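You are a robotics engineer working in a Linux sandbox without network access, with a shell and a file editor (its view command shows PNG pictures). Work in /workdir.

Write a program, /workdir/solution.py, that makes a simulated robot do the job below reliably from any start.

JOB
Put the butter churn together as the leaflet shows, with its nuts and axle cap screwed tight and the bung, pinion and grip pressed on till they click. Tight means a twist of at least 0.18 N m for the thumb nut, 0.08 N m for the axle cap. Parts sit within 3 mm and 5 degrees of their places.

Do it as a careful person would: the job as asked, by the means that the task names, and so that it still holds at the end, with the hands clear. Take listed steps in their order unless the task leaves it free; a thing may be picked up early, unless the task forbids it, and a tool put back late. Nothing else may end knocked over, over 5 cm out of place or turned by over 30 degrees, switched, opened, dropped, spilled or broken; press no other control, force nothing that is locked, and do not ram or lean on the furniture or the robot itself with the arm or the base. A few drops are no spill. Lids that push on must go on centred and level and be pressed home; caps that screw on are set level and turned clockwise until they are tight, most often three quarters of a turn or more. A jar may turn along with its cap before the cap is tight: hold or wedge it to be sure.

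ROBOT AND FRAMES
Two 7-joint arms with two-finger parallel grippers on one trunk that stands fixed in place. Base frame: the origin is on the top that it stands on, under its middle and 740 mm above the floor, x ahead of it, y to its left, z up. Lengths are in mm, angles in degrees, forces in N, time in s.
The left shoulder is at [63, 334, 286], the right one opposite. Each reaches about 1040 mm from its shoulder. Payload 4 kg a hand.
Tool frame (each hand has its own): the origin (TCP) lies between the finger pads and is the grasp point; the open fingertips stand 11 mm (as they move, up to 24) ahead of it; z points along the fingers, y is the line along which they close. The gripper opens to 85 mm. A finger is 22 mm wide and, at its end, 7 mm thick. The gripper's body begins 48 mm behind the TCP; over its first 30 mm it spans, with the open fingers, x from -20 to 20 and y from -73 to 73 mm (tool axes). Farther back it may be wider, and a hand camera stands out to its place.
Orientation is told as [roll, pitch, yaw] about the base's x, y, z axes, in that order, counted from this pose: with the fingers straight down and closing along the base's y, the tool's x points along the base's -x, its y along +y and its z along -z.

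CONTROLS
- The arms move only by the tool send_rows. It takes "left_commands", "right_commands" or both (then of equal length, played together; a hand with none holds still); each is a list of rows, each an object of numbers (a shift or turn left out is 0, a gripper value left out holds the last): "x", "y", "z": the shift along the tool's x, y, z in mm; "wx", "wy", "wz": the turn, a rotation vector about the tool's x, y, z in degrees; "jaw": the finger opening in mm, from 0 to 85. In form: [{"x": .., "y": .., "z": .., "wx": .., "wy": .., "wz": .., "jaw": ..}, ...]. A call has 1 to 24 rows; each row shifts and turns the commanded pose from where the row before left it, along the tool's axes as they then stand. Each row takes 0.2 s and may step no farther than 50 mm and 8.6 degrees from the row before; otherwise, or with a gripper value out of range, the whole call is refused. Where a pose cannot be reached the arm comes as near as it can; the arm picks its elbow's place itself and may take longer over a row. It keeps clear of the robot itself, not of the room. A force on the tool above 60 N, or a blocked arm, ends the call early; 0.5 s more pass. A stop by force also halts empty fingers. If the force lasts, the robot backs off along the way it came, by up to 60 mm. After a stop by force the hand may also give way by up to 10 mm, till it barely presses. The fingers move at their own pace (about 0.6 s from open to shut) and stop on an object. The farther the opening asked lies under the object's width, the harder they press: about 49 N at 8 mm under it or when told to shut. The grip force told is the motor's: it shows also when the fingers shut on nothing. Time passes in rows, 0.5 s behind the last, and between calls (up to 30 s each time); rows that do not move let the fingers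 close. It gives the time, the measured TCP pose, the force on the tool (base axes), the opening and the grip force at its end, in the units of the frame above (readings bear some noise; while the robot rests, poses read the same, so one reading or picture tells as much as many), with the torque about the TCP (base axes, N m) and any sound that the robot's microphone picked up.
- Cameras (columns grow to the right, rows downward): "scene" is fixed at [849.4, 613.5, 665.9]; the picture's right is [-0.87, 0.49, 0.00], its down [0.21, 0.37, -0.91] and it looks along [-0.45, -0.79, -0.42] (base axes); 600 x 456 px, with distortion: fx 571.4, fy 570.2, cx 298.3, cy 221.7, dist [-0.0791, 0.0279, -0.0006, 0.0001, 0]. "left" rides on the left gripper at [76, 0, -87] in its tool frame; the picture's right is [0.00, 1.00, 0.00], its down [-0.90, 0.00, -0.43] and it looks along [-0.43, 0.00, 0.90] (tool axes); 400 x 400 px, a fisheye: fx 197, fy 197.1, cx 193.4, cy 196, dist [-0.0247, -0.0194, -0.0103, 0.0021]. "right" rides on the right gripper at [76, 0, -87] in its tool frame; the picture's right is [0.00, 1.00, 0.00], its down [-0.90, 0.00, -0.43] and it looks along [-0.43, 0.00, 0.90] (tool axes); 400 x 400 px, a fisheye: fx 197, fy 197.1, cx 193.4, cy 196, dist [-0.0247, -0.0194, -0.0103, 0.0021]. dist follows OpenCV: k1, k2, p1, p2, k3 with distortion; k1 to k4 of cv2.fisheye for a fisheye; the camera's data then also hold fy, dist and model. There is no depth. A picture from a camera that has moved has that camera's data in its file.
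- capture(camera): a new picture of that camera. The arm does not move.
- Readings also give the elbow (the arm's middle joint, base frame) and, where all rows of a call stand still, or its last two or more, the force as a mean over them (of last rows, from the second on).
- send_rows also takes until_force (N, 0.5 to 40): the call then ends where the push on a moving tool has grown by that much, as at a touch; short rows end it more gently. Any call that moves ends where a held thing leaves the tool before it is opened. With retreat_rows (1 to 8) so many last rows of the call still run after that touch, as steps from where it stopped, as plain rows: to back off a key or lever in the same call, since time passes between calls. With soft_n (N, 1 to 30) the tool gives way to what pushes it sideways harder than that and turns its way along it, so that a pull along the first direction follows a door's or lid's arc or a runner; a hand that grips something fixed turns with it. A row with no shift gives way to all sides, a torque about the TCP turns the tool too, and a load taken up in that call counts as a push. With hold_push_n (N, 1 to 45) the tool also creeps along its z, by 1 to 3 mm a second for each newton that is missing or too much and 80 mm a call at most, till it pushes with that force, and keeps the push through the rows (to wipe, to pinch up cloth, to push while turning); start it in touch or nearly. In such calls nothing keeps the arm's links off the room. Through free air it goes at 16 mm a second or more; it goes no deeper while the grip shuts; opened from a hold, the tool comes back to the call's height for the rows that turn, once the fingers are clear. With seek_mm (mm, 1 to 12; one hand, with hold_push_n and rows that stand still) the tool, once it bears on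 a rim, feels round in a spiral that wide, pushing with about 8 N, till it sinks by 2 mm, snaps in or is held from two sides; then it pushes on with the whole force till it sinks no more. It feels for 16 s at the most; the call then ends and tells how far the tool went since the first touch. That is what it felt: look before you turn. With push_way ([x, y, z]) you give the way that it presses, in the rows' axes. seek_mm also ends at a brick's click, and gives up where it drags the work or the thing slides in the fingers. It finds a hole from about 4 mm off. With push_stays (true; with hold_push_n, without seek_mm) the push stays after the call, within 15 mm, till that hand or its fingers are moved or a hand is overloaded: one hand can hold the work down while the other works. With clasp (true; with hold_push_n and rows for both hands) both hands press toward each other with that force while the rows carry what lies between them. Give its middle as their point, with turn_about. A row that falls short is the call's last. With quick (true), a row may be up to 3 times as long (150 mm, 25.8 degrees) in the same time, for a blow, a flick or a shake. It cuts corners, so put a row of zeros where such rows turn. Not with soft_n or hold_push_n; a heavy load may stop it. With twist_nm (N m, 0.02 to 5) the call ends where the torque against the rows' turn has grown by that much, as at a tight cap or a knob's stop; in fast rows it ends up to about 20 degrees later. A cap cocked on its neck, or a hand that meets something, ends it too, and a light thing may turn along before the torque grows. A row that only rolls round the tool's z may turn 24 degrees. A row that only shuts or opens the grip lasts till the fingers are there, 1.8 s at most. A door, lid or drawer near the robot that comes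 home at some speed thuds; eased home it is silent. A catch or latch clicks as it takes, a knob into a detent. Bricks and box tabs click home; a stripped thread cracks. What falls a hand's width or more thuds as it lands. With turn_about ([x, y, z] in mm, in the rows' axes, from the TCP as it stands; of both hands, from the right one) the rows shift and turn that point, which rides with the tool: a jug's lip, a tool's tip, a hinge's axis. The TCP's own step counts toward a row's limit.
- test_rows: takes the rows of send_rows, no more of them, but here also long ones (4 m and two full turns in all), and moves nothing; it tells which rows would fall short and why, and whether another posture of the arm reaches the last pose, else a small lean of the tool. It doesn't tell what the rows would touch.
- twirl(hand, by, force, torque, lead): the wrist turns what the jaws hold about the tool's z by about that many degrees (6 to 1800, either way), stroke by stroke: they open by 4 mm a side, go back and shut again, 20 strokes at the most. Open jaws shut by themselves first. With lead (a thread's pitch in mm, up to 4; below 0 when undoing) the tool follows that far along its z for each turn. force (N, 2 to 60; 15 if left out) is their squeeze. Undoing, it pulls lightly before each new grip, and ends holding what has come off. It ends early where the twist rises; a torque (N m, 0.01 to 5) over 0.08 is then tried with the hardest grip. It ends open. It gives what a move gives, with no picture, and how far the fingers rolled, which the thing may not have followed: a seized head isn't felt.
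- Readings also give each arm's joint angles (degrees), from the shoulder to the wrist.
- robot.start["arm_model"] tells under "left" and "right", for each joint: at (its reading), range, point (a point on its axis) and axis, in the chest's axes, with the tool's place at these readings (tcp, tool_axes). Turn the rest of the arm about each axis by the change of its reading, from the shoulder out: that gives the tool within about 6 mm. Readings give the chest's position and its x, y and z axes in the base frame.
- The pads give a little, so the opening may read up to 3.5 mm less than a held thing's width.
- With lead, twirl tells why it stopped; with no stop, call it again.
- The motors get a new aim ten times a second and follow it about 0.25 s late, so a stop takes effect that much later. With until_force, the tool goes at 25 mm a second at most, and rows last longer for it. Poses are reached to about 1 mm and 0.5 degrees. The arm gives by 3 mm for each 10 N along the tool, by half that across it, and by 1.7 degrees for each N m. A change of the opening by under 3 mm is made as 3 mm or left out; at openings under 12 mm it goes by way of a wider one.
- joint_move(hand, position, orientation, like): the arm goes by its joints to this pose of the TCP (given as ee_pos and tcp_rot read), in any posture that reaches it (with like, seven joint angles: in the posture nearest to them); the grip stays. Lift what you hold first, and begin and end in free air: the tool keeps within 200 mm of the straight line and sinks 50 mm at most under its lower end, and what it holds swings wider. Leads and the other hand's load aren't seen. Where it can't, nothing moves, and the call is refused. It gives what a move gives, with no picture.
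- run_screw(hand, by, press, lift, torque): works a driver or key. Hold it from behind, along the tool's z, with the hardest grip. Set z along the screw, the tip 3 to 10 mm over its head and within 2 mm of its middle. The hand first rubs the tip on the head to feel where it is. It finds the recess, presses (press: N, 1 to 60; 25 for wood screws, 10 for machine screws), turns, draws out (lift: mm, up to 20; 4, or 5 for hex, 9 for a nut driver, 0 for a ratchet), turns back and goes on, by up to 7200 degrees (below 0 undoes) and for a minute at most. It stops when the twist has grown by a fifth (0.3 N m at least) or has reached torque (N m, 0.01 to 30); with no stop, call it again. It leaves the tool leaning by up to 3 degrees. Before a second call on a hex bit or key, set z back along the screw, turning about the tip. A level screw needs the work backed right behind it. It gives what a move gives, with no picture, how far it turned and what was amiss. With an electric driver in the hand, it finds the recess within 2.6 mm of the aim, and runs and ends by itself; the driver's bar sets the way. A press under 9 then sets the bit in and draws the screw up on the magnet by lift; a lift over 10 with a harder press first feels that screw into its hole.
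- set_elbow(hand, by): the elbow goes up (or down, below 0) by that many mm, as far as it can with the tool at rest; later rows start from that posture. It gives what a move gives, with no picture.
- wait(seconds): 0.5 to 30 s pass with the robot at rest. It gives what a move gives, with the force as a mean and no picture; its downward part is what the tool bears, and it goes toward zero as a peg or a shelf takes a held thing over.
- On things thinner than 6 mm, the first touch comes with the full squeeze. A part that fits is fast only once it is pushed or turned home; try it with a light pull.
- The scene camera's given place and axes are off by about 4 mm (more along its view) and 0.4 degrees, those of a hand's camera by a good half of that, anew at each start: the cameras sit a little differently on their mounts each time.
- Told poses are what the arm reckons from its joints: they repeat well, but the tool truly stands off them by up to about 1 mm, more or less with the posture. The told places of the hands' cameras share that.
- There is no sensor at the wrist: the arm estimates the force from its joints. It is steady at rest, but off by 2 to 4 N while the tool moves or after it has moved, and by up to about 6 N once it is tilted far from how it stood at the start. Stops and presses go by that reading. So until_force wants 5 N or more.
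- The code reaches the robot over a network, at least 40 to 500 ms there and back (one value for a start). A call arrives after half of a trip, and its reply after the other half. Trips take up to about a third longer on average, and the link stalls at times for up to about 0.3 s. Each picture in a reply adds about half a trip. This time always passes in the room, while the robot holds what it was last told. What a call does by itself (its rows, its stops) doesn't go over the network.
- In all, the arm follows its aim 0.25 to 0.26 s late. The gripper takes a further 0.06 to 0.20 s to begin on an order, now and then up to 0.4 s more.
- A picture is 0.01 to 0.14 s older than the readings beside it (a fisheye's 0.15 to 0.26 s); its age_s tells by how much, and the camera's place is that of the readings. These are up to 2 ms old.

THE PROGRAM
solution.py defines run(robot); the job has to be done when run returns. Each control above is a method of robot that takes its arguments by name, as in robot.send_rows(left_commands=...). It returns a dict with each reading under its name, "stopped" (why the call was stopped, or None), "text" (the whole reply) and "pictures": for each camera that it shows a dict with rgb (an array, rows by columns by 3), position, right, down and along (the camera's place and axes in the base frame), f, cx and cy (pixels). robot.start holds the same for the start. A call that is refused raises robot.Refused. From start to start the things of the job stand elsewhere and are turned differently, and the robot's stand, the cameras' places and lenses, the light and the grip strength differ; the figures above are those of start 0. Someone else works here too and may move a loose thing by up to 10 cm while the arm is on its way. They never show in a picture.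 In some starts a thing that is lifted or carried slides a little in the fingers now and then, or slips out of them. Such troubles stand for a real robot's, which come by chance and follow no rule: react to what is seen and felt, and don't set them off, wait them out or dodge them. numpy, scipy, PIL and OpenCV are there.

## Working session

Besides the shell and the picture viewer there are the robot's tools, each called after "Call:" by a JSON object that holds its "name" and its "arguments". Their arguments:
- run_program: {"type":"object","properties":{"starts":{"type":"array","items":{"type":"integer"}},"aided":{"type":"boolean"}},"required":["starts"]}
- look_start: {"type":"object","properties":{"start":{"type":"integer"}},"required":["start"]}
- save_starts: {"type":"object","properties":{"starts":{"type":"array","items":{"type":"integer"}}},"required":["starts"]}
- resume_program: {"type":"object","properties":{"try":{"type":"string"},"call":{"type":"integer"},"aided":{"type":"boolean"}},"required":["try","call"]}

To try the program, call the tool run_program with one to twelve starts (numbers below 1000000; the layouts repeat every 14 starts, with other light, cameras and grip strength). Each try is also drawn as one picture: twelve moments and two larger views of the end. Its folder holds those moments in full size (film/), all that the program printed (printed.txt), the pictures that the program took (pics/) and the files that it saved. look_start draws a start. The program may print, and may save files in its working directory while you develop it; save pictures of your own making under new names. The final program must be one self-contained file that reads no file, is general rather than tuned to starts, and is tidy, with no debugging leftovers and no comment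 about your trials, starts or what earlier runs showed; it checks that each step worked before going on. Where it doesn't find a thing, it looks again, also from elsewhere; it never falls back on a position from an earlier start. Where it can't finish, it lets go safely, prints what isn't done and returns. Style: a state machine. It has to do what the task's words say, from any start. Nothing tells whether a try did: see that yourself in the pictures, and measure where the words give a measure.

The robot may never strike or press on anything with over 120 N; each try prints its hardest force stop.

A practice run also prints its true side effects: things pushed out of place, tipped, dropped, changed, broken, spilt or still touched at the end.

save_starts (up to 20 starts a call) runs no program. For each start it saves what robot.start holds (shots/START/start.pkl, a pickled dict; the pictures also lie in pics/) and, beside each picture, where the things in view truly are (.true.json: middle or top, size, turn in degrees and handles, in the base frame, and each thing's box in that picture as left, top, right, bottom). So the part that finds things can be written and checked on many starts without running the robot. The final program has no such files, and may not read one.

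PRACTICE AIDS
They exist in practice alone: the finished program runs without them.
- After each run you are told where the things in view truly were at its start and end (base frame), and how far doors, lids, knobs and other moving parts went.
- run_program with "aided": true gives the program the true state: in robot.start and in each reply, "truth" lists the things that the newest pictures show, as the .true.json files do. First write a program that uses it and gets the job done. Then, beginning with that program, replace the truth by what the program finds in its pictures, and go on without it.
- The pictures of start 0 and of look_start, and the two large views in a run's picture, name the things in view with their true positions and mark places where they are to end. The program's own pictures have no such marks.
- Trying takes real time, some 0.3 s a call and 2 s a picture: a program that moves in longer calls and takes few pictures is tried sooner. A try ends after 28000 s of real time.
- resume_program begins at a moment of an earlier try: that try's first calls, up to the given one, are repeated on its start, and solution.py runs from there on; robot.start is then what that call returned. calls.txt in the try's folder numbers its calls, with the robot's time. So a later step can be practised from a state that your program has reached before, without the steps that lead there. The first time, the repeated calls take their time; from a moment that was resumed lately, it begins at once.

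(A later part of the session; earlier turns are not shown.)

```bash
cd /workdir && ls && ls dev dev/src && wc -l dev/src/* && cat dev/src/00_head.py dev/src/10_shapes.py dev/src/20_sight.py
```

```text
dev
pics
runs
shots
solution.py
start0
dev:
D
L
LL
S
build.py
data.py
droptest.py
evalaim.py
evaltake.py
geo.py
hooks.py
kin.py
lib0.py
lib1.py
mont.py
plansim.py
plansim2.py
probe_tail.py
src
sub.py
sum.py
tune.py
vis.py

dev/src:
00_head.py
10_shapes.py
20_sight.py
30_search.py
40_arm.py
50_plan.py
60_job.py
   43 dev/src/00_head.py
  189 dev/src/10_shapes.py
  171 dev/src/20_sight.py
  136 dev/src/30_search.py
  180 dev/src/40_arm.py
  132 dev/src/50_plan.py
  510 dev/src/60_job.py
 1361 total
"""Puts the butter churn together as its leaflet shows.

The hand cameras find the parts by colour and measure them by fitting their outlines. A state machine takes
each step of the leaflet through find, take, place and check. Lengths are in mm, angles in degrees.
"""
import functools
import itertools
from collections import Counter
from dataclasses import dataclass, replace

import cv2
import numpy as np
from scipy import ndimage
from scipy.spatial.transform import Rotation

UP = np.array([0.0, 0.0, 1.0])


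def wrap(angle):
    return (angle + 180) % 360 - 180


def unit(angle):
    return np.array([np.cos(np.radians(angle)), np.sin(np.radians(angle)), 0.0])


def bearing(vector):
    return float(np.degrees(np.arctan2(vector[1], vector[0])))


def level(point, z=0.0):
    return np.array([point[0], point[1], z], float)


def span(a, b):
    """The horizontal distance of two points."""
    return float(np.hypot(a[0] - b[0], a[1] - b[1]))


def turn(*rotation_vector):
    return Rotation.from_rotvec(np.array(rotation_vector, float), degrees=True).as_matrix()


# ---------------------------------------------------------------- shapes

@dataclass(frozen=True)
class Drum:
    """An upright cylinder with chamfered ends. `shows` names the edges that a picture can be trusted to show:
    the t(op)'s outline, the near edge of its f(ace), the b(ottom), the s(ides) and the mouth of its h(ole)."""
    radius: float
    low: float
    high: float
    x: float = 0.0
    y: float = 0.0
    bore: float = 0.0
    chamfer: float = 0.0
    shows: str = "tfbsh"
    opaque: bool = True

    def shifted(self, x, y, z):
        return replace(self, x=self.x + x, y=self.y + y, low=self.low + z, high=self.high + z)

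    def edges(self, eye, pace):
        """Points on the edges seen from `eye`, their directions, and their outward directions."""
        centre = np.array([self.x, self.y, 0.0])
        found = []
        circles = {"t": (self.radius, self.high - self.chamfer), "f": (self.radius - self.chamfer, self.high),
                   "b": (self.radius, self.low + self.chamfer), "h": (self.bore, self.high)}
        for name, (radius, z) in circles.items():
            if name in self.shows and radius:
                angles = np.linspace(0, 2 * np.pi, max(8, int(2 * np.pi * radius / pace)), endpoint=False)
                out = np.c_[np.cos(angles), np.sin(angles), 0 * angles]
                if name in "tf":
                    out = out[(out @ (eye - centre) > self.radius) == (name == "f")]
                found.append((centre + radius * out + z * UP, np.cross(UP, out), -out if name == "h" else out))
        distance = span(eye, centre)
        if "s" in self.shows and distance > 1.5 * self.radius:
            length = self.high - self.low - 2 * self.chamfer
            count = max(1, int(length * distance / np.linalg.norm(eye - centre - self.high * UP) / pace))
            heights = self.low + self.chamfer + length * (np.arange(count) + 0.5) / count
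            for side in (-1, 1):
                out = unit(bearing(eye - centre) + side * np.degrees(np.arccos(self.radius / distance)))
                points = centre + self.radius * out + np.outer(heights, UP)
                found.append((points, np.tile(UP, (count, 1)), np.tile(out, (count, 1))))
        return found

    def crossing(self, starts, ways):
        """Where the lines starts + t * ways enter and leave the footprint."""
        offset = starts[:, :2] - (self.x, self.y)
        a = np.maximum((ways[:, :2] ** 2).sum(1), 1e-9)
        b = (offset * ways[:, :2]).sum(1)
        root = np.sqrt(np.maximum(b * b - a * ((offset ** 2).sum(1) - (self.radius - 0.3) ** 2), 0))
        return (-b - root) / a, (-b + root) / a

    def outside(self, points):
        """How far the points lie outside the footprint."""
        return np.hypot(points[:, 0] - self.x, points[:, 1] - self.y) - self.radius


@dataclass(frozen=True)
class Block:
    """An upright prism over a convex polygon (counterclockwise) with rounded corners."""
    corners: tuple
    low: float
    high: float
    rounding: float = 0.0
    shows: str = "tb"
    opaque: bool = True

    def shifted(self, x, y, z):
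        return replace(self, corners=tuple((a + x, b + y) for a, b in self.corners), low=self.low + z, high=self.high + z)

    def sides(self):
        starts = np.array([level(corner) for corner in self.corners])
        ways = np.roll(starts, -1, axis=0) - starts
        lengths = np.linalg.norm(ways, axis=1)
        return starts, ways / lengths[:, None], np.cross(ways / lengths[:, None], UP), lengths

    def edges(self, eye, pace):
        found = []
        for start, way, out, length in zip(*self.sides()):
            steps = np.arange(self.rounding + pace / 2, length - self.rounding, pace)
            for name, z in (("t", self.high), ("b", self.low)):
                if name in self.shows and len(steps):
                    points = start + np.outer(steps, way) + z * UP
                    found.append((points, np.tile(way, (len(steps), 1)), np.tile(out, (len(steps), 1))))
        return found

    def crossing(self, starts, ways):
        corners, _, outs, _ = self.sides()
        depth = (corners * outs).sum(1) - 0.3 - starts @ outs.T
        rate = ways @ outs.T + 1e-9
        return np.where(rate < 0, depth / rate, -np.inf).max(1), np.where(rate > 0, depth / rate, np.inf).min(1)

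    def outside(self, points):
        corners, _, outs, _ = self.sides()
        return (points @ outs.T - (corners * outs).sum(1)).max(1)


def bar(start, end, width, low, high, **more):
    start, end = level(start), level(end)
    side = unit(bearing(end - start) + 90) * width / 2
    return Block(tuple(tuple(p[:2]) for p in (start - side, end - side, end + side, start + side)), low, high, **more)


# Each part's origin is the middle of its foot, and its x axis points to the churn's front.
REAR_ROD, LEFT_ROD, RIGHT_ROD = (-65.6, 0.0), (35.7, 62.1), (35.7, -62.1)
FILLER, CRANK_PIN = (30.0, 0.0), (0.0, 34.0)
RACK_PILLARS = ((-14.8, -79.4), (-14.8, -27.4), (-14.8, 24.6))
RACK_DASHER = (0.0, 76.6)
PLATE = ((66, -84), (66, 84), (10.7, 84), (-86.5, 27), (-86.5, -27), (10.7, -84))

SHAPES = {
    "base": (Block(PLATE, 2.5, 18.2, rounding=12), Drum(3.85, 20, 192, *REAR_ROD, chamfer=0.8, shows="ts"),
             *(Drum(3.85, 20, 163, *rod, chamfer=0.4, shows="ts") for rod in (LEFT_ROD, RIGHT_ROD))),
    "rack": (bar((0, -104.3), (0, 104.3), 90, 0, 9.5, rounding=2),),
    "jar": (Drum(48, 0, 95, opaque=False),),
    "dasher": (Drum(3.8, 70, 149, chamfer=1, shows="ts"), Drum(35, 15, 70, shows="", opaque=False)),
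    "lid": (Drum(51.2, 8, 11), Drum(11.9, 11, 25, bore=4.4, chamfer=0.5, shows="tfsh"),
            Drum(10.9, 11, 19.8, *FILLER, bore=7.3, shows="tfh")),
    "bung": (Drum(10.3, 9, 17, chamfer=0.4),),
    "pillar": (Drum(8.85, 0, 120, bore=4.4, shows="tfsh"),),
    "bridge": (Drum(14.5, 0, 11, bore=7.5), Drum(11.8, 0, 18.7, *REAR_ROD, bore=4.3),
               *(Drum(12, 0, 10, *rod, bore=4.4) for rod in (LEFT_ROD, RIGHT_ROD)),
               *(bar((0, 0), rod, 16, 0, 9.5, rounding=14) for rod in (REAR_ROD, LEFT_ROD, RIGHT_ROD))),
    "bush": (Drum(10.9, 12.5, 18, bore=3.7),),
    "nut": (Drum(13.4, 4, 14, bore=4.1, chamfer=0.6),),
    "pinion": (Drum(9.7, 10, 23, chamfer=1.5, shows="tfs"), Drum(12.7, 0, 10, shows="tf"),
               Drum(17, 0, 10, shows="", opaque=False)),
    "wheel": (Drum(47, 0, 9, shows="tf"), Drum(10.6, 9, 17, bore=4.2, shows="tfsh"),
              Drum(3.2, 9, 24, *CRANK_PIN, shows="tfs"), Drum(51.5, 0, 9, shows="", opaque=False)),
    "cap": (Drum(11.7, -0.7, 19, chamfer=2),),
    "grip": (Drum(10.1, 27, 33, shows="ts"), Drum(6.9, 0, 16, shows="bs"), Drum(7, 16, 40, shows="t")),
}


@dataclass(eq=False)
class Body:
    """A part, and where it is believed to be."""
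    kind: str
    origin: np.ndarray
    axes: np.ndarray
    solids: tuple

    @property
    def yaw(self):
        return bearing(self.axes[:, 0])

    @property
    def tilt(self):
        return float(np.degrees(np.arccos(min(self.axes[2, 2], 1.0))))

    @property
    def top(self):
        return self.origin[2] + max(solid.high for solid in self.solids)

    def at(self, spot, z=0.0):
        return self.origin + self.axes @ level(spot, z)

    def local(self, points):
        return (points - self.origin) @ self.axes

    def hides(self, points, eye):
        starts = self.local(points)
        ways = self.local(eye) - starts
        rise = np.where(abs(ways[:, 2]) < 1e-6, 1e-6, ways[:, 2])
        hidden = np.zeros(len(points), bool)
        for solid in self.solids:
            if solid.opaque:
                enter, leave = solid.crossing(starts, ways)
                under = (solid.low + 0.3 - starts[:, 2]) / rise
                over = (solid.high - 0.3 - getattr(solid, "chamfer", 0) - starts[:, 2]) / rise
                enter = np.maximum(np.maximum(enter, np.minimum(under, over)), 0)
                hidden |= enter + 1e-4 < np.minimum(np.minimum(leave, np.maximum(under, over)), 1)
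        return hidden

    def clearance(self, points):
        """How far each point lies beside or above the part."""
        points = self.local(points)
        return np.min([np.maximum(solid.outside(points), points[:, 2] - solid.high) for solid in self.solids], axis=0)


def radius_of(kind):
    """The radius of a circle about a part's origin that holds all of it."""
    return max(np.hypot(solid.x, solid.y) + solid.radius if isinstance(solid, Drum)
               else np.linalg.norm(solid.corners, axis=1).max() for solid in SHAPES[kind])


def standing(kind, origin, yaw=0.0):
    return Body(kind, np.array(origin, float), turn(0, 0, yaw), SHAPES[kind])


# ---------------------------------------------------------------- pictures

PALM_ROW = 308


def fingertip(opening):
    """How far the fingertips stand ahead of the TCP."""
    return float(np.sqrt(56.9 ** 2 - (opening / 2 - 5.5) ** 2) - 32.2)


def box(x, y, z):
    return np.array(list(itertools.product(x, y, z)), float)


class Sight:
    """A picture of a hand camera. `mount` corrects the camera's told place and axes (mm and degrees, own axes)."""

    def __init__(self, picture, tool_origin, tool_axes, opening, mount):
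        self.picture, self.mount, self.shares = picture, mount, None
        self.tool_origin, self.tool_axes = tool_origin, tool_axes
        self.rgb = picture["rgb"].astype(np.float32)
        grey = self.rgb @ np.float32([0.3, 0.59, 0.11])
        self.tones = np.dstack([grey, 1.5 * (self.rgb[..., 0] - grey), 1.5 * (self.rgb[..., 2] - grey)])
        self.told_axes = Rotation.from_matrix(np.array([picture[k] for k in ("right", "down", "along")]).T).as_matrix()
        self.clear = self.unmasked(opening)

    def unmasked(self, opening):
        """1 where the picture shows the room, 0 outside the lens's circle and on the gripper."""
        height, width = self.rgb.shape[:2]
        clear = np.zeros((height, width), np.uint8)
        cv2.circle(clear, (round(self.picture["cx"]), round(self.picture["cy"])), int(self.picture["f"]), 1, -1)
        clear[:2] = clear[:, :2] = clear[:, -2:] = clear[PALM_ROW:] = 0
        tip, half = fingertip(opening), opening / 2
        for side, border in ((-1, 0), (1, width)):
            pad = box((-9.5, 9.5), (half, half + 7), (tip - 38, tip - 0.5))
            back = np.vstack([box((6,), (half, half + 9), (tip - 19,)), box((7,), (half, half + 15), (tip - 38,))])
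            knuckle = np.array([(7, half + 1, tip - 38), (-9.5, half, tip - 38), (19, half / 2 + 1, -55)])
            pad, back, knuckle = (self.pixels(self.tool_origin + (piece * (1, side, 1)) @ self.tool_axes.T)
                                  for piece in (pad, back, knuckle))
            for outline in (pad, back, np.vstack([knuckle, (border, knuckle[0, 1] - 4), (border, height)])):
                cv2.fillConvexPoly(clear, cv2.convexHull(outline.round().astype(np.int32)), 0)
        return cv2.erode(clear, np.ones((3, 3), np.uint8)).astype(np.float32)

    @property
    def eye(self):
        return np.asarray(self.picture["position"]) + self.told_axes @ self.mount[:3]

    @property
    def axes(self):
        return self.told_axes @ turn(*self.mount[3:])

    def pixels(self, points):
        local = (points - self.eye) @ self.axes
        aside = np.maximum(np.hypot(local[..., 0], local[..., 1]), 1e-9)
        angle = np.arctan2(aside, local[..., 2])
        bent = np.minimum(angle, 1.3) ** 2
        scale = angle * np.polyval([*self.picture["dist"][::-1], 1], bent) / aside
        return np.stack([self.picture["f"] * local[..., 0] * scale + self.picture["cx"],
                         self.picture["fy"] * local[..., 1] * scale + self.picture["cy"]], axis=-1)

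    @staticmethod
    def sample(image, pixels):
        pixels = pixels.astype(np.float32)
        return cv2.remap(image, pixels[..., 0], pixels[..., 1], cv2.INTER_LINEAR)


# ---------------------------------------------------------------- measuring by outlines

PROFILE_STEP = 0.5
FREEDOMS = ("x", "y", "z", "roll", "pitch", "yaw", "swell")


class Edges:
    """The edges that a body should show in a picture, and how much the picture changes across each of them."""

    def __init__(self, sight, body, scene, reach):
        eye = sight.eye
        pace = 2.0 * np.linalg.norm(eye - body.at((0, 0), body.top - body.origin[2])) / sight.picture["f"]
        found = [edge for solid in body.solids for edge in solid.edges(body.local(eye), pace)]
        points, ways, outs = (np.vstack(column) @ body.axes.T for column in zip(*found))
        points += body.origin
        pixels = sight.pixels(points)
        slopes = np.stack([(sight.pixels(points + 0.1 * axis) - pixels) / 0.1 for axis in np.eye(3)], axis=-1)
        along = np.einsum("nij,nj->ni", slopes, ways)
        along /= np.linalg.norm(along, axis=1, keepdims=True) + 1e-9
        across = along[:, ::-1] * (1, -1)
        keep = sight.sample(sight.clear, pixels[:, None] + across[:, None] * np.array([[-1.5], [1.5]])).min(1) > 0.9
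        for other in {body, *scene}:
            keep &= ~other.hides(points, eye)
        self.points, self.pixels, self.across = points[keep], pixels[keep], across[keep]
        pull = np.einsum("nij,ni->nj", slopes[keep], self.across)
        degree = np.pi / 180
        self.by_body = np.c_[pull, np.cross(self.points - body.origin, pull) * degree, (pull * outs[keep]).sum(1)]
        self.by_mount = -np.c_[pull @ sight.axes, np.cross(self.points - eye, pull) @ sight.axes * degree]
        self.offsets = np.arange(-reach - 3, reach + 3.01, PROFILE_STEP)
        self.strength = np.zeros((0, len(self.offsets)))
        if keep.any():
            line = self.pixels[:, None] + self.across[:, None] * self.offsets[:, None]
            tones = np.mean([sight.sample(sight.tones, line + along[keep][:, None] * k) for k in (-0.8, 0, 0.8)], 0)
            change = ndimage.gaussian_filter1d(tones, 0.7 / PROFILE_STEP, axis=1, order=1) / PROFILE_STEP
            self.strength = np.linalg.norm(change, axis=2) * sight.sample(sight.clear, line)

    def crests(self):
        """For each place on each profile, whether an edge is there, how sure that is, and its exact offset."""
        before, here, after = self.strength[:, :-2], self.strength[:, 1:-1], self.strength[:, 2:]
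        crest = (here > before) & (here >= after)
        shift = 0.5 * (after - before) / np.maximum(2 * here - before - after, 1e-6)
        return crest * here ** 2 / (here ** 2 + 25), self.offsets[1:-1] + PROFILE_STEP * np.clip(shift, -0.5, 0.5)


def nudge(body, change):
    body.origin = body.origin + change[:3]
    body.axes = turn(*change[3:6]) @ body.axes


def sweep(sights, body, scene, ranges, frame=np.eye(3)):
    """Moves the body to where its edges match best, on a grid of (reach, step) for each named freedom."""
    grid = np.array(list(itertools.product(*(np.arange(-r, r + 1e-6, s) for r, s in ranges.values()))))
    changes = grid @ directions(ranges, frame).T
    scores = np.zeros(len(changes))
    for sight in sights:
        edges = Edges(sight, body, scene, 24)
        sure = ndimage.gaussian_filter1d(edges.crests()[0], 0.9 / PROFILE_STEP, axis=1)
        places = np.rint((changes @ edges.by_body.T - edges.offsets[1]) / PROFILE_STEP).astype(int)
        scores += sure[np.arange(len(sure)), np.clip(places, 0, sure.shape[1] - 1)].sum(1)
    farness = ((grid / [r for r, _ in ranges.values()]) ** 2).sum(1)
    nudge(body, changes[np.argmax(scores * (1 - 0.05 * farness))])


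def directions(names, frame):
    """The named freedoms of a frame as columns of shift, turn and swell in the base's axes."""
    whole = np.eye(7)
    whole[:3, :3] = whole[3:6, 3:6] = frame
    return whole[:, [FREEDOMS.index(name) for name in names]]


def fit(sights, bodies, scene, frame=np.eye(3), mount_spread=None):
    """Fits the outlines of bodies ({body: {freedom: spread}}), and with mount_spread the camera's mount too.
    Returns, for each body, the share of its edges that the pictures show, and their number."""
    moves = [directions(spreads, frame) for spreads in bodies.values()]
    spread = np.array([s for spreads in bodies.values() for s in spreads.values()] + list(mount_spread or ()))
    ends = np.cumsum([0] + [len(spreads) for spreads in bodies.values()])
    total = np.zeros(len(spread))
    for width in (2.0, 1.0, 0.7):
        rows, sures, offsets, owners = [], [], [], []
        for sight, (index, body) in itertools.product(sights, enumerate(bodies)):
            edges = Edges(sight, body, scene, 4)
            row = np.zeros((len(edges.points), len(spread)))
            row[:, ends[index]:ends[index + 1]] = edges.by_body @ moves[index]
            if mount_spread:
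                row[:, -6:] = edges.by_mount
            swell = edges.by_body[:, 6] * (moves[index] @ total[ends[index]:ends[index + 1]])[6]
            sure, offset = edges.crests()
            rows.append(row), sures.append(sure), offsets.append(offset - swell[:, None])
            owners.append(np.full(len(row), index))
        rows, sures, offsets, owners = (np.concatenate(column) for column in (rows, sures, offsets, owners))
        change = np.zeros(len(spread))
        for _ in range(6):
            likely = sures * np.exp(-0.5 * ((offsets - (rows @ change)[:, None]) / width) ** 2)
            weights = likely / (likely.sum(1, keepdims=True) + 0.25)
            change = np.linalg.solve((rows.T * weights.sum(1)) @ rows + np.diag(spread ** -2.0),
                                     rows.T @ (weights * offsets).sum(1) - total / spread ** 2)
        for index, body in enumerate(bodies):
            nudge(body, moves[index] @ change[ends[index]:ends[index + 1]])
        if mount_spread:
            sights[0].mount += change[-6:]
        total += change
    shown = likely.max(1, initial=0)
    return [(shown[owners == i].sum() / max((owners == i).sum(), 1), (owners == i).sum()) for i in range(len(bodies))]
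```

```bash
cd /workdir && cat dev/src/30_search.py dev/src/40_arm.py
```

```text
# ---------------------------------------------------------------- finding by colour

# Colours as the middle and spread of (log red/green, log blue/green), counted from the table's own colour.
COLOURS = {
    "table": (-0.01, 0.01, 0.03, 0.035), "cream": (0.105, -0.04, 0.035, 0.04), "pale": (0.14, -0.18, 0.05, 0.05),
    "wood": (0.28, -0.26, 0.07, 0.1), "brass": (0.29, -0.75, 0.1, 0.22), "red": (0.95, 0.04, 0.28, 0.1),
    "blue": (-0.28, 0.55, 0.14, 0.17), "grey": (0.065, 0.1, 0.035, 0.04),
}
# For each part: its colour, the height at which that shows, and the turns to try.
LOOKS = {
    "base": ("cream", 18, range(-48, 49, 6)), "rack": ("wood", 10, range(-60, 61, 5)),
    "bridge": ("red", 9, range(-180, 180, 6)), "wheel": ("red", 9, (0,)), "lid": ("wood", 11, (0,)),
    "nut": ("brass", 11, (0,)), "pinion": ("steel", 13, (0,)), "cap": ("black", 11, (0,)),
    "grip": ("wood", 26, (0,)), "bung": ("blue", 12, (0,)), "bush": ("brass", 12, (0,)),
}
TABLE = ((0, 460), (-735, 70))
CELL = 2.0


def colour_shares(sight):
    """For each colour, how well each pixel has it."""
    logs = np.log(cv2.GaussianBlur(sight.rgb, (0, 0), 0.7) + 6)
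    tints = np.dstack([logs[..., 0] - logs[..., 1], logs[..., 2] - logs[..., 1], logs[..., 1]])
    spots = sight.pixels(box(np.arange(100, 450, 7), np.arange(-720, 0, 7), (0,)))[None]
    tints -= np.median(sight.sample(tints, spots)[sight.sample(sight.clear, spots) > 0.9], axis=0)
    likely = {name: (1 + (((tints[..., 0] - u) / du) ** 2 + ((tints[..., 1] - v) / dv) ** 2) / 6) ** -4
              for name, (u, v, du, dv) in COLOURS.items()}
    shares = {name: value / (sum(likely.values()) + 0.003) for name, value in likely.items()}
    shares["wood"] += shares["pale"]
    dark = np.clip((-0.25 - tints[..., 2]) / 0.25, 0, 1)
    shares["black"], shares["steel"] = shares["grey"] * dark, shares["grey"] * (1 - 0.8 * dark)
    return shares


def from_above(sights, points, read):
    """Blends what `read(sight, pixels)` gives for the points (rows, columns, 3), trusting steep views most.
    Also tells how well each point is in view, from 0 to 1."""
    total = weights = 0
    for sight in sights:
        pixels, rays = sight.pixels(points), sight.eye - points
        weight = sight.sample(sight.clear, pixels) * (rays[..., 2] / np.linalg.norm(rays, axis=2)).clip(0) ** 6
        total, weights = total + weight * read(sight, pixels), weights + weight
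    return total / (weights + 0.01), np.minimum(weights * 20, 1)


def ground(area, border, z):
    xs, ys = (np.arange(low - border * CELL, high + border * CELL, CELL) for low, high in area)
    return box(xs, ys, (z,)).reshape(len(xs), len(ys), 3)


def peaks(scores, border, count=4):
    inner = scores[border:-border, border:-border]
    found = np.argwhere(inner == ndimage.maximum_filter(inner, 11)) + border
    return sorted(map(tuple, found), key=lambda peak: -scores[peak])[:count]


def search(sights, kind, area=TABLE, foot=0.0, yaw=None):
    """The places in an area where a part's colour has the part's shape, as (score, body), best first."""
    if kind == "jar":
        return search_jar(sights, area, foot)
    colour, height, yaws = LOOKS[kind]
    yaws = yaws if yaw is None else (yaw,)
    for sight in sights:
        sight.shares = sight.shares or colour_shares(sight)
    border = int((radius_of(kind) + 12) / CELL)
    points = ground(area, border, foot + height)
    share, known = from_above(sights, points, lambda sight, pixels: sight.sample(sight.shares[colour], pixels))
    scores = []
    for tried in yaws:
        inner, outer = (cv2.filter2D(share * known, -1, mask) / cv2.filter2D(known, -1, mask).clip(0.6 * mask.sum())
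                        for mask in footprint(kind, tried, border))
        scores.append(inner - outer)
    best, choice = np.max(scores, axis=0), np.argmax(scores, axis=0)
    found = [(best[peak], standing(kind, level(points[peak], foot), yaws[choice[peak]])) for peak in peaks(best, border)]
    if yaw is None and kind in ("lid", "wheel"):
        for _, body in found:
            face_mark(sights, body)
    if yaw is None and kind == "bridge":  # Its arms are nearly alike: only its edges tell which is the short one.
        found = [(score, standing(kind, body.origin, body.yaw + third)) for score, body in found for third in (0, 120, -120)]
    return found


def search_jar(sights, area, foot):
    """The glass has little colour, so this looks for the circle of its rim."""
    def edge_ways(sight, pixels):
        tones = cv2.GaussianBlur(sight.sample(sight.tones, pixels), (0, 0), 0.8)
        slope = (np.gradient(tones, axis=0) + 1j * np.gradient(tones, axis=1)) ** 2
        return slope.sum(2) / (abs(slope).sum(2) + 4)

    rim = SHAPES["jar"][0]
    border = int((rim.radius + 6) / CELL)
    points = ground(area, border, foot + rim.high)
    ways, _ = from_above(sights, points, edge_ways)
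    steps = np.arange(-border, border + 1) * CELL
    offsets = steps[:, None] + 1j * steps
    ring = np.exp(-0.5 * ((abs(offsets) - rim.radius + 1) / 2) ** 2)
    ring = ring * np.exp(2j * np.angle(offsets)) / ring.sum()
    scores = 2 * (cv2.filter2D(ways.real, -1, ring.real) + cv2.filter2D(ways.imag, -1, ring.imag))
    return [(scores[peak], standing("jar", level(points[peak], foot))) for peak in peaks(scores, border)]


def footprint(kind, yaw, half):
    """Masks of a part's footprint and of a band round it."""
    steps = np.arange(-half, half + 1) * CELL
    points = box(steps, steps, (0,)) @ turn(0, 0, yaw)
    solids = [solid for solid in SHAPES[kind] if solid.shows]
    outside = np.min([solid.outside(points) for solid in solids], axis=0).reshape(len(steps), -1)
    return np.float32(outside < -1), np.float32((outside > 5) & (outside < 11))


def face_mark(sights, body):
    """Turns the lid to where its filler neck shows, or the wheel to where its crank pin shows."""
    def roughness(sight, pixels):
        return np.linalg.norm(np.gradient(sight.sample(sight.tones, pixels), axis=1), axis=2)

    mark = body.solids[2]
    spokes = np.array([level((mark.x, mark.y), mark.high) + (mark.radius + step) * unit(angle)
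                       for angle in range(0, 360, 30) for step in np.arange(-5, 2.1)])
    yaws = np.arange(-180, 180, 3.0)
    points = np.array([body.origin + spokes @ turn(0, 0, yaw).T for yaw in yaws]).reshape(12 * len(yaws), -1, 3)
    rough, _ = from_above(sights, points, roughness)
    body.axes = turn(0, 0, yaws[np.argmax(np.sqrt(rough.sum(1)).reshape(len(yaws), -1).sum(1))])


def measure(sights, body, scene, reach=8.0, rise=0.0):
    """Fits a standing part that is within `reach` sideways and `rise` upward of where it is believed to be.
    Returns the share of its edges that the pictures show."""
    ranges = {"x": (reach, reach / 8), "y": (reach, reach / 8), **({"z": (rise, 1)} if rise else {})}
    if body.kind in ("base", "rack", "bridge", "lid", "wheel"):
        ranges["yaw"] = (6, 1.5)
    sweep(sights, body, scene, ranges)
    spreads = {name: limit / 2 for name, (limit, _) in ranges.items()}
    shown, count = fit(sights, {body: {**spreads, "swell": 0.2}}, scene)[0]
    return shown if count >= 12 else 0.0


# ---------------------------------------------------------------- arms

CRUISE = 215.0  # Whatever hangs no lower than this passes over everything on the table.
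ROW_KEYS = ("x", "y", "z", "wx", "wy", "wz")


class Trouble(Exception):
    """A step did not go as it should."""


@dataclass(frozen=True)
class Pose:
    """A place of the TCP. The heading is the way from it to the hand's camera; the lean tips the wrist that way."""
    point: np.ndarray
    heading: float
    lean: float = 0.0

    @property
    def axes(self):
        return turn(0, 0, self.heading) @ turn(180, 0, 0) @ turn(0, -self.lean, 0)

    def moved(self, shift):
        return replace(self, point=self.point + shift)

    def at_least(self, z):
        return self.moved(UP * max(z - self.point[2], 0))


class Link:
    """Calls the robot, and keeps its newest readings and whether it heard a click."""

    def __init__(self, robot):
        self.robot, self.readings, self.clicked = robot, robot.start, False

    def call(self, control, **arguments):
        try:
            reply = getattr(self.robot, control)(**arguments)
        except self.robot.Refused as refusal:
            raise Trouble(f"{control} was refused: {refusal}") from refusal
        if control != "capture":
            self.readings = reply
            heard = [line for line in reply["text"].splitlines() if line.startswith("heard")]
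            self.clicked |= any(word in line for line in heard for word in ("snap", "click"))
        return reply


class Arm:
    """One arm, with the part that it holds. `hold` is that part's origin and axes in the tool's frame."""

    def __init__(self, link, hand):
        self.link, self.hand = link, hand
        self.side = 1 if hand == "left" else -1
        self.shoulder = np.array([60.0, 330.0 * self.side, 286.0])
        self.mount = np.zeros(6)
        self.part = self.hold = self.width = None

    def read(self, name):
        return np.array(self.link.readings[f"{self.hand}_{name}"], float)

    @property
    def point(self):
        return self.read("ee_pos")

    @property
    def axes(self):
        return Rotation.from_euler("xyz", self.read("tcp_rot"), degrees=True).as_matrix() @ turn(0, 180, 0)

    @property
    def opening(self):
        return float(self.read("grip_width"))

    @property
    def pose(self):
        about = self.azimuth(self.point) - self.side * self.read("joint angles")[6]
        heading = about + wrap(bearing(self.axes[:, 1]) + 90 - about)
        return Pose(self.point, heading, -float(np.degrees(np.arcsin(self.axes[2, 0]))))

    def azimuth(self, point):
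        return bearing(point - self.shoulder)

    def around(self, azimuth, radius, z):
        return level(self.shoulder, z) + radius * unit(azimuth)

    def reaches(self, pose):
        wrist = pose.point - 309 * pose.axes[:, 2]
        roll = pose.heading - self.azimuth(pose.point)
        return 246 < np.linalg.norm(wrist - self.shoulder) < 735 and abs(roll) < 135

    def send(self, rows, **options):
        """Plays rows, and tells whether they ended early. Only a stop that was asked for is no trouble."""
        for first in range(0, len(rows), 24):
            stopped = self.link.call("send_rows", **{f"{self.hand}_commands": rows[first:first + 24]}, **options)["stopped"]
            if self.part:
                self.part.origin, self.part.axes = self.point + self.axes @ self.hold[0], self.axes @ self.hold[1]
                if self.opening < self.width - 3 or "left the tool" in (stopped or ""):
                    lost, self.part = self.part, None
                    raise Trouble(f"the {lost.kind} slipped out of the fingers")
            if stopped and not options:
                raise Trouble(stopped)
            if stopped:
                return True
        return False

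    def follow(self, poses, gain=1.0, jaw=None, **options):
        rows, point, axes = [], self.point, self.axes
        for pose in poses:
            step = np.r_[(pose.point - point) @ axes, Rotation.from_matrix(axes.T @ pose.axes).as_rotvec(degrees=True)]
            rows.append({**dict(zip(ROW_KEYS, (gain * step).tolist())), **({} if jaw is None else {"jaw": jaw})})
            point, axes = pose.point, pose.axes
        return self.send(rows, **options)

    def way(self, start, end, pace=35.0, curved=False):
        """Poses from start to end, along a line or curved round the arm's own column."""
        ends = np.array([(*pose.point, self.azimuth(pose.point), span(pose.point, self.shoulder), pose.heading, pose.lean)
                         for pose in (start, end)])
        change = ends[1] - ends[0]
        swing = np.radians(change[3]) * ends[:, 4].max()
        length = np.linalg.norm((change[2], change[4], swing) if curved else change[:3])
        count = int(max(length / pace, np.hypot(*change[5:]) / 7.5)) + 1
        return [Pose(self.around(row[3], row[4], row[2]) if curved else row[:3], row[5], row[6])
                for row in np.linspace(*ends, count + 1)[1:]]

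    def go(self, goal, pace=35.0, **options):
        return self.follow(self.way(self.pose, goal, pace), **options)

    def shift(self, vector, pace, **options):
        """Moves straight by a vector, and tells whether that ended early."""
        count = int(np.linalg.norm(vector) / pace) + 1
        return self.send([dict(zip(ROW_KEYS, (vector @ self.axes / count).tolist()))] * count, **options)

    def rise(self, height, pace=35.0):
        self.shift(UP * height, pace)

    def travel(self, goal, jaw=None):
        """Goes up, over everything, and down to the goal."""
        hang = self.point[2] - self.part.origin[2] if self.part else fingertip(0)
        start = self.pose
        up, over = start.at_least(CRUISE + hang), goal.at_least(CRUISE + hang)
        self.follow(self.way(start, up) + self.way(up, over, curved=True), jaw=jaw)
        self.follow(self.way(self.pose, over) + self.way(over, goal, 25))

    def settle(self, goal, within=0.4):
        """Creeps up on a pose till the readings agree with it."""
        for _ in range(7):
            miss = goal.point - self.point
            askew = np.degrees(Rotation.from_matrix(self.axes.T @ goal.axes).magnitude())
            if np.hypot(*miss[:2]) < within and abs(miss[2]) < 2 * within and askew < within:
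                return
            self.go(goal, 20, gain=0.6 if np.linalg.norm(miss) < 2.5 else 1.0)
        if np.linalg.norm(goal.point - self.point) > 3:
            raise Trouble(f"the {self.hand} hand does not get to {goal.point.round()}")

    def lower(self, depth, pace=2.5, force=7.0):
        """Goes straight down, and tells whether it touched something."""
        return self.shift(-UP * depth, pace, until_force=force)

    def push(self, force, rows=({},) * 5, **options):
        """Bears straight down with a force."""
        self.send(list(rows), hold_push_n=force, push_way=(-UP @ self.axes).tolist(), **options)

    def jaw(self, opening):
        self.send([{"jaw": opening}])

    def take_hold(self, part, axes):
        self.part, self.width = part, self.opening
        self.hold = (part.origin - self.point) @ axes, axes.T @ part.axes

    def let_go(self, opening):
        self.part = None
        self.jaw(opening)

    def pose_for(self, origin, heading):
        """The pose that stands the held part upright at a place."""
        pose = Pose(origin, heading, -float(np.degrees(np.arcsin(self.hold[1][0, 2]))))
        return pose.moved(-pose.axes @ self.hold[0])

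    def look(self):
        self.send([{}])
        picture = self.link.call("capture", camera=self.hand)["pictures"][self.hand]
        return Sight(picture, self.point, self.axes, self.opening, self.mount)
```

```bash
cd /workdir && cat dev/src/50_plan.py
```

```text
# ---------------------------------------------------------------- grasps and steps

@dataclass(frozen=True)
class Grasp:
    """How a part is held: the fingertips' height over its foot, the width they meet, how wide they open for it,
    and where they grip, counted along and across the heading. A keyed part is gripped square to its front."""
    tips: float
    width: float
    opening: float
    spot: tuple = (0.0, 0.0)
    keyed: bool = False

    def pose(self, origin, heading, lean=0.0):
        pad = origin + turn(0, 0, heading) @ level(self.spot, self.tips + 8)
        pose = Pose(pad, heading, lean)
        return pose.moved(-pose.axes[:, 2] * (fingertip(self.width) - 8))

    def over(self, part, like):
        """The pose just over a part from which the hand goes down to grip it, turned like another pose."""
        heading = like.heading + wrap(part.yaw - like.heading) if self.keyed else like.heading
        return self.pose(level(part.origin, part.top + 16 - self.tips), heading, like.lean)


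GRASPS = {
    "jar": Grasp(67, 5.2, 25, spot=(0, 46.3)), "dasher": Grasp(127, 7.5, 25), "lid": Grasp(12.5, 23.9, 40, keyed=True),
    "bung": Grasp(10, 20.8, 35), "pillar": Grasp(105, 17.9, 33), "bridge": Grasp(2, 16.1, 32, spot=(-30, 0), keyed=True),
    "bush": Grasp(12, 22.1, 36), "nut": Grasp(3.5, 28, 42), "pinion": Grasp(11.5, 19.5, 34),
    "wheel": Grasp(10.2, 22.1, 34, keyed=True), "cap": Grasp(6, 23.1, 38), "grip": Grasp(20, 19.5, 35),
}


@dataclass(frozen=True)
class Step:
    """A step of the leaflet: a part goes onto a spot of another. The heights are those of its foot where it first
    meets the churn, where it comes to rest, and where it is home after pressing or screwing. A part with a guide
    (part, spot, height) is first slid over that down to the height, and then draws it along to its own spot."""
    kind: str
    onto: str
    spot: tuple
    meets: float
    rests: float
    home: float
    pressed: bool = False
    torque: float = 0.0
    leans: tuple = (0,)
    heading: float = 0.0
    guide: tuple = ()


MIDDLE, CRANK = (0.0, 0.0), (REAR_ROD[0], CRANK_PIN[1])
LEAFLET = (
    Step("jar", "base", MIDDLE, 25, 20, 20),
    Step("dasher", "jar", MIDDLE, 115, 26, 26, leans=(0, 6, 12)),
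    Step("lid", "jar", MIDDLE, 175, 109, 109, guide=("dasher", MIDDLE, 126)),
    Step("bung", "lid", FILLER, 129, 129, 122, pressed=True, leans=(0, 5, 10)),
    Step("pillar", "base", REAR_ROD, 192, 20, 20, leans=(12,)),
    Step("pillar", "base", LEFT_ROD, 163, 20, 20, leans=(0, 6, 12)),
    Step("pillar", "base", RIGHT_ROD, 163, 20, 20, leans=(0, 6, 12)),
    Step("bridge", "base", MIDDLE, 192, 140, 140),
    Step("bush", "base", MIDDLE, 175, 140, 140, leans=(0, 5, 10), guide=("dasher", MIDDLE, 159)),
    Step("nut", "base", LEFT_ROD, 163, 157, 150, torque=0.3),
    Step("nut", "base", RIGHT_ROD, 163, 157, 150, torque=0.3),
    Step("pinion", "base", MIDDLE, 175, 160, 159, pressed=True),
    Step("wheel", "base", REAR_ROD, 192, 159, 159),
    Step("cap", "base", REAR_ROD, 192, 183, 178, torque=0.16),
    Step("grip", "base", CRANK, 183, 168, 167, pressed=True, heading=-50, guide=("wheel", CRANK_PIN, 177)),
)
SOCKETS = {"dasher": (RACK_DASHER,), "pillar": RACK_PILLARS}
RACK_FOOT = {"dasher": 10, "pillar": 10, "bung": 11, "bush": 11}
WITH_PLAY = ("jar", "dasher", "lid", "bung", "wheel", "grip")
FREE_TO_TURN = ("lid", "wheel")
CLEARING_LEANS = (0, 8, 14, 20, 26)
COLUMNS = [Body("column", np.array([60.0, y, 0.0]), np.eye(3), (Drum(56, 0, 400),)) for y in (-330, 330)]


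@functools.cache
def hand_points(opening):
    """Points all over the underside of the hand, in the tool's frame."""
    tip, half = fingertip(opening), opening / 2
    slabs = [((-11, 11), (half, half + 7), tip), ((-11, 11), (half, half + 11), tip - 19),
             ((-14, 14), (half, half + 19), tip - 35), ((-20, 20), (0, half + 30), tip - 46), ((-20, 20), (0, 68), -48),
             ((45, 102), (0, 24), -66), ((-54, 0), (0, 22), -81), ((-30, 0), (0, 54), -125), ((0, 90), (0, 46), -148)]
    points = [box(*(np.linspace(low, high, 2 + int((high - low) / 8)) for low, high in sides), (z,)) for *sides, z in slabs]
    points += [[level(radius * unit(angle), z) for angle in range(0, 181, 10)]
               for radius, z in ((28, -78), (37, -100), (49, -119), (49, -145), (49, -175))]
    points = np.vstack(points)
    return np.vstack([points, points * (1, -1, 1)])


def room_for(pose, opening, obstacles):
    """How near the hand comes to anything at a pose."""
    points = pose.point + hand_points(opening) @ pose.axes.T
    return min(body.clearance(points).min() for body in obstacles + COLUMNS)


def plan_grasp(arm, part, obstacles, leans, blocked=()):
    """The pose with the most room from which to take a part, with its cost, or None. It shuns blocked headings."""
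    grasp, outward = GRASPS[part.kind], arm.azimuth(part.origin)
    headings = [outward + wrap(part.yaw - outward)] if grasp.keyed else outward + np.arange(-120, 121, 10)
    best = None
    for heading, lean in itertools.product(headings, leans):
        pose = grasp.pose(part.origin, heading, lean)
        room = room_for(pose, grasp.opening, obstacles)
        cost = 2 * max(12 - room, 0) + 0.02 * abs(heading - outward) + 0.5 * abs(lean)
        cost += sum(max(40 - abs(heading - other), 0) for other in blocked)
        if arm.reaches(pose) and room > 4 and (best is None or cost < best[0]):
            best = cost, pose
    return best


def side_view(point, heading):
    """A pose at a point that is turned well away from a heading, with the camera away from the arms' columns."""
    poses = [Pose(point, heading + swing) for swing in (-80, 80)]
    return max(poses, key=lambda pose: min(span(point + 90 * unit(pose.heading), column.origin) for column in COLUMNS))


def free_spot(arm, part, obstacles):
    """A place on the table near the part that has room all round, and that the arm reaches with its hand upright."""
    spots = box(np.arange(200, 421, 10), np.arange(-680, -119, 10), (0,))
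    spots = spots[np.linalg.norm(spots - level(arm.shoulder), axis=1) > (285 if part.kind == "bridge" else 255)]
    room = np.min([body.clearance(spots) - (55 if body.top > 60 else 0) for body in obstacles], axis=0)
    room -= radius_of(part.kind)
    return spots[np.argmax(np.minimum(room, 32) - 0.02 * np.linalg.norm(spots - part.origin, axis=1))]


def pull_needed(base, arm):
    """How far the base has to come forward for the arm to work upright over the rear rod and the crank pin."""
    for pull in range(0, 49):
        rod, pin = (span(base.at(np.add(spot, (pull, 0))), arm.shoulder) for spot in (REAR_ROD, CRANK))
        if rod >= 134 and pin >= 120:
            break
    return pull
```

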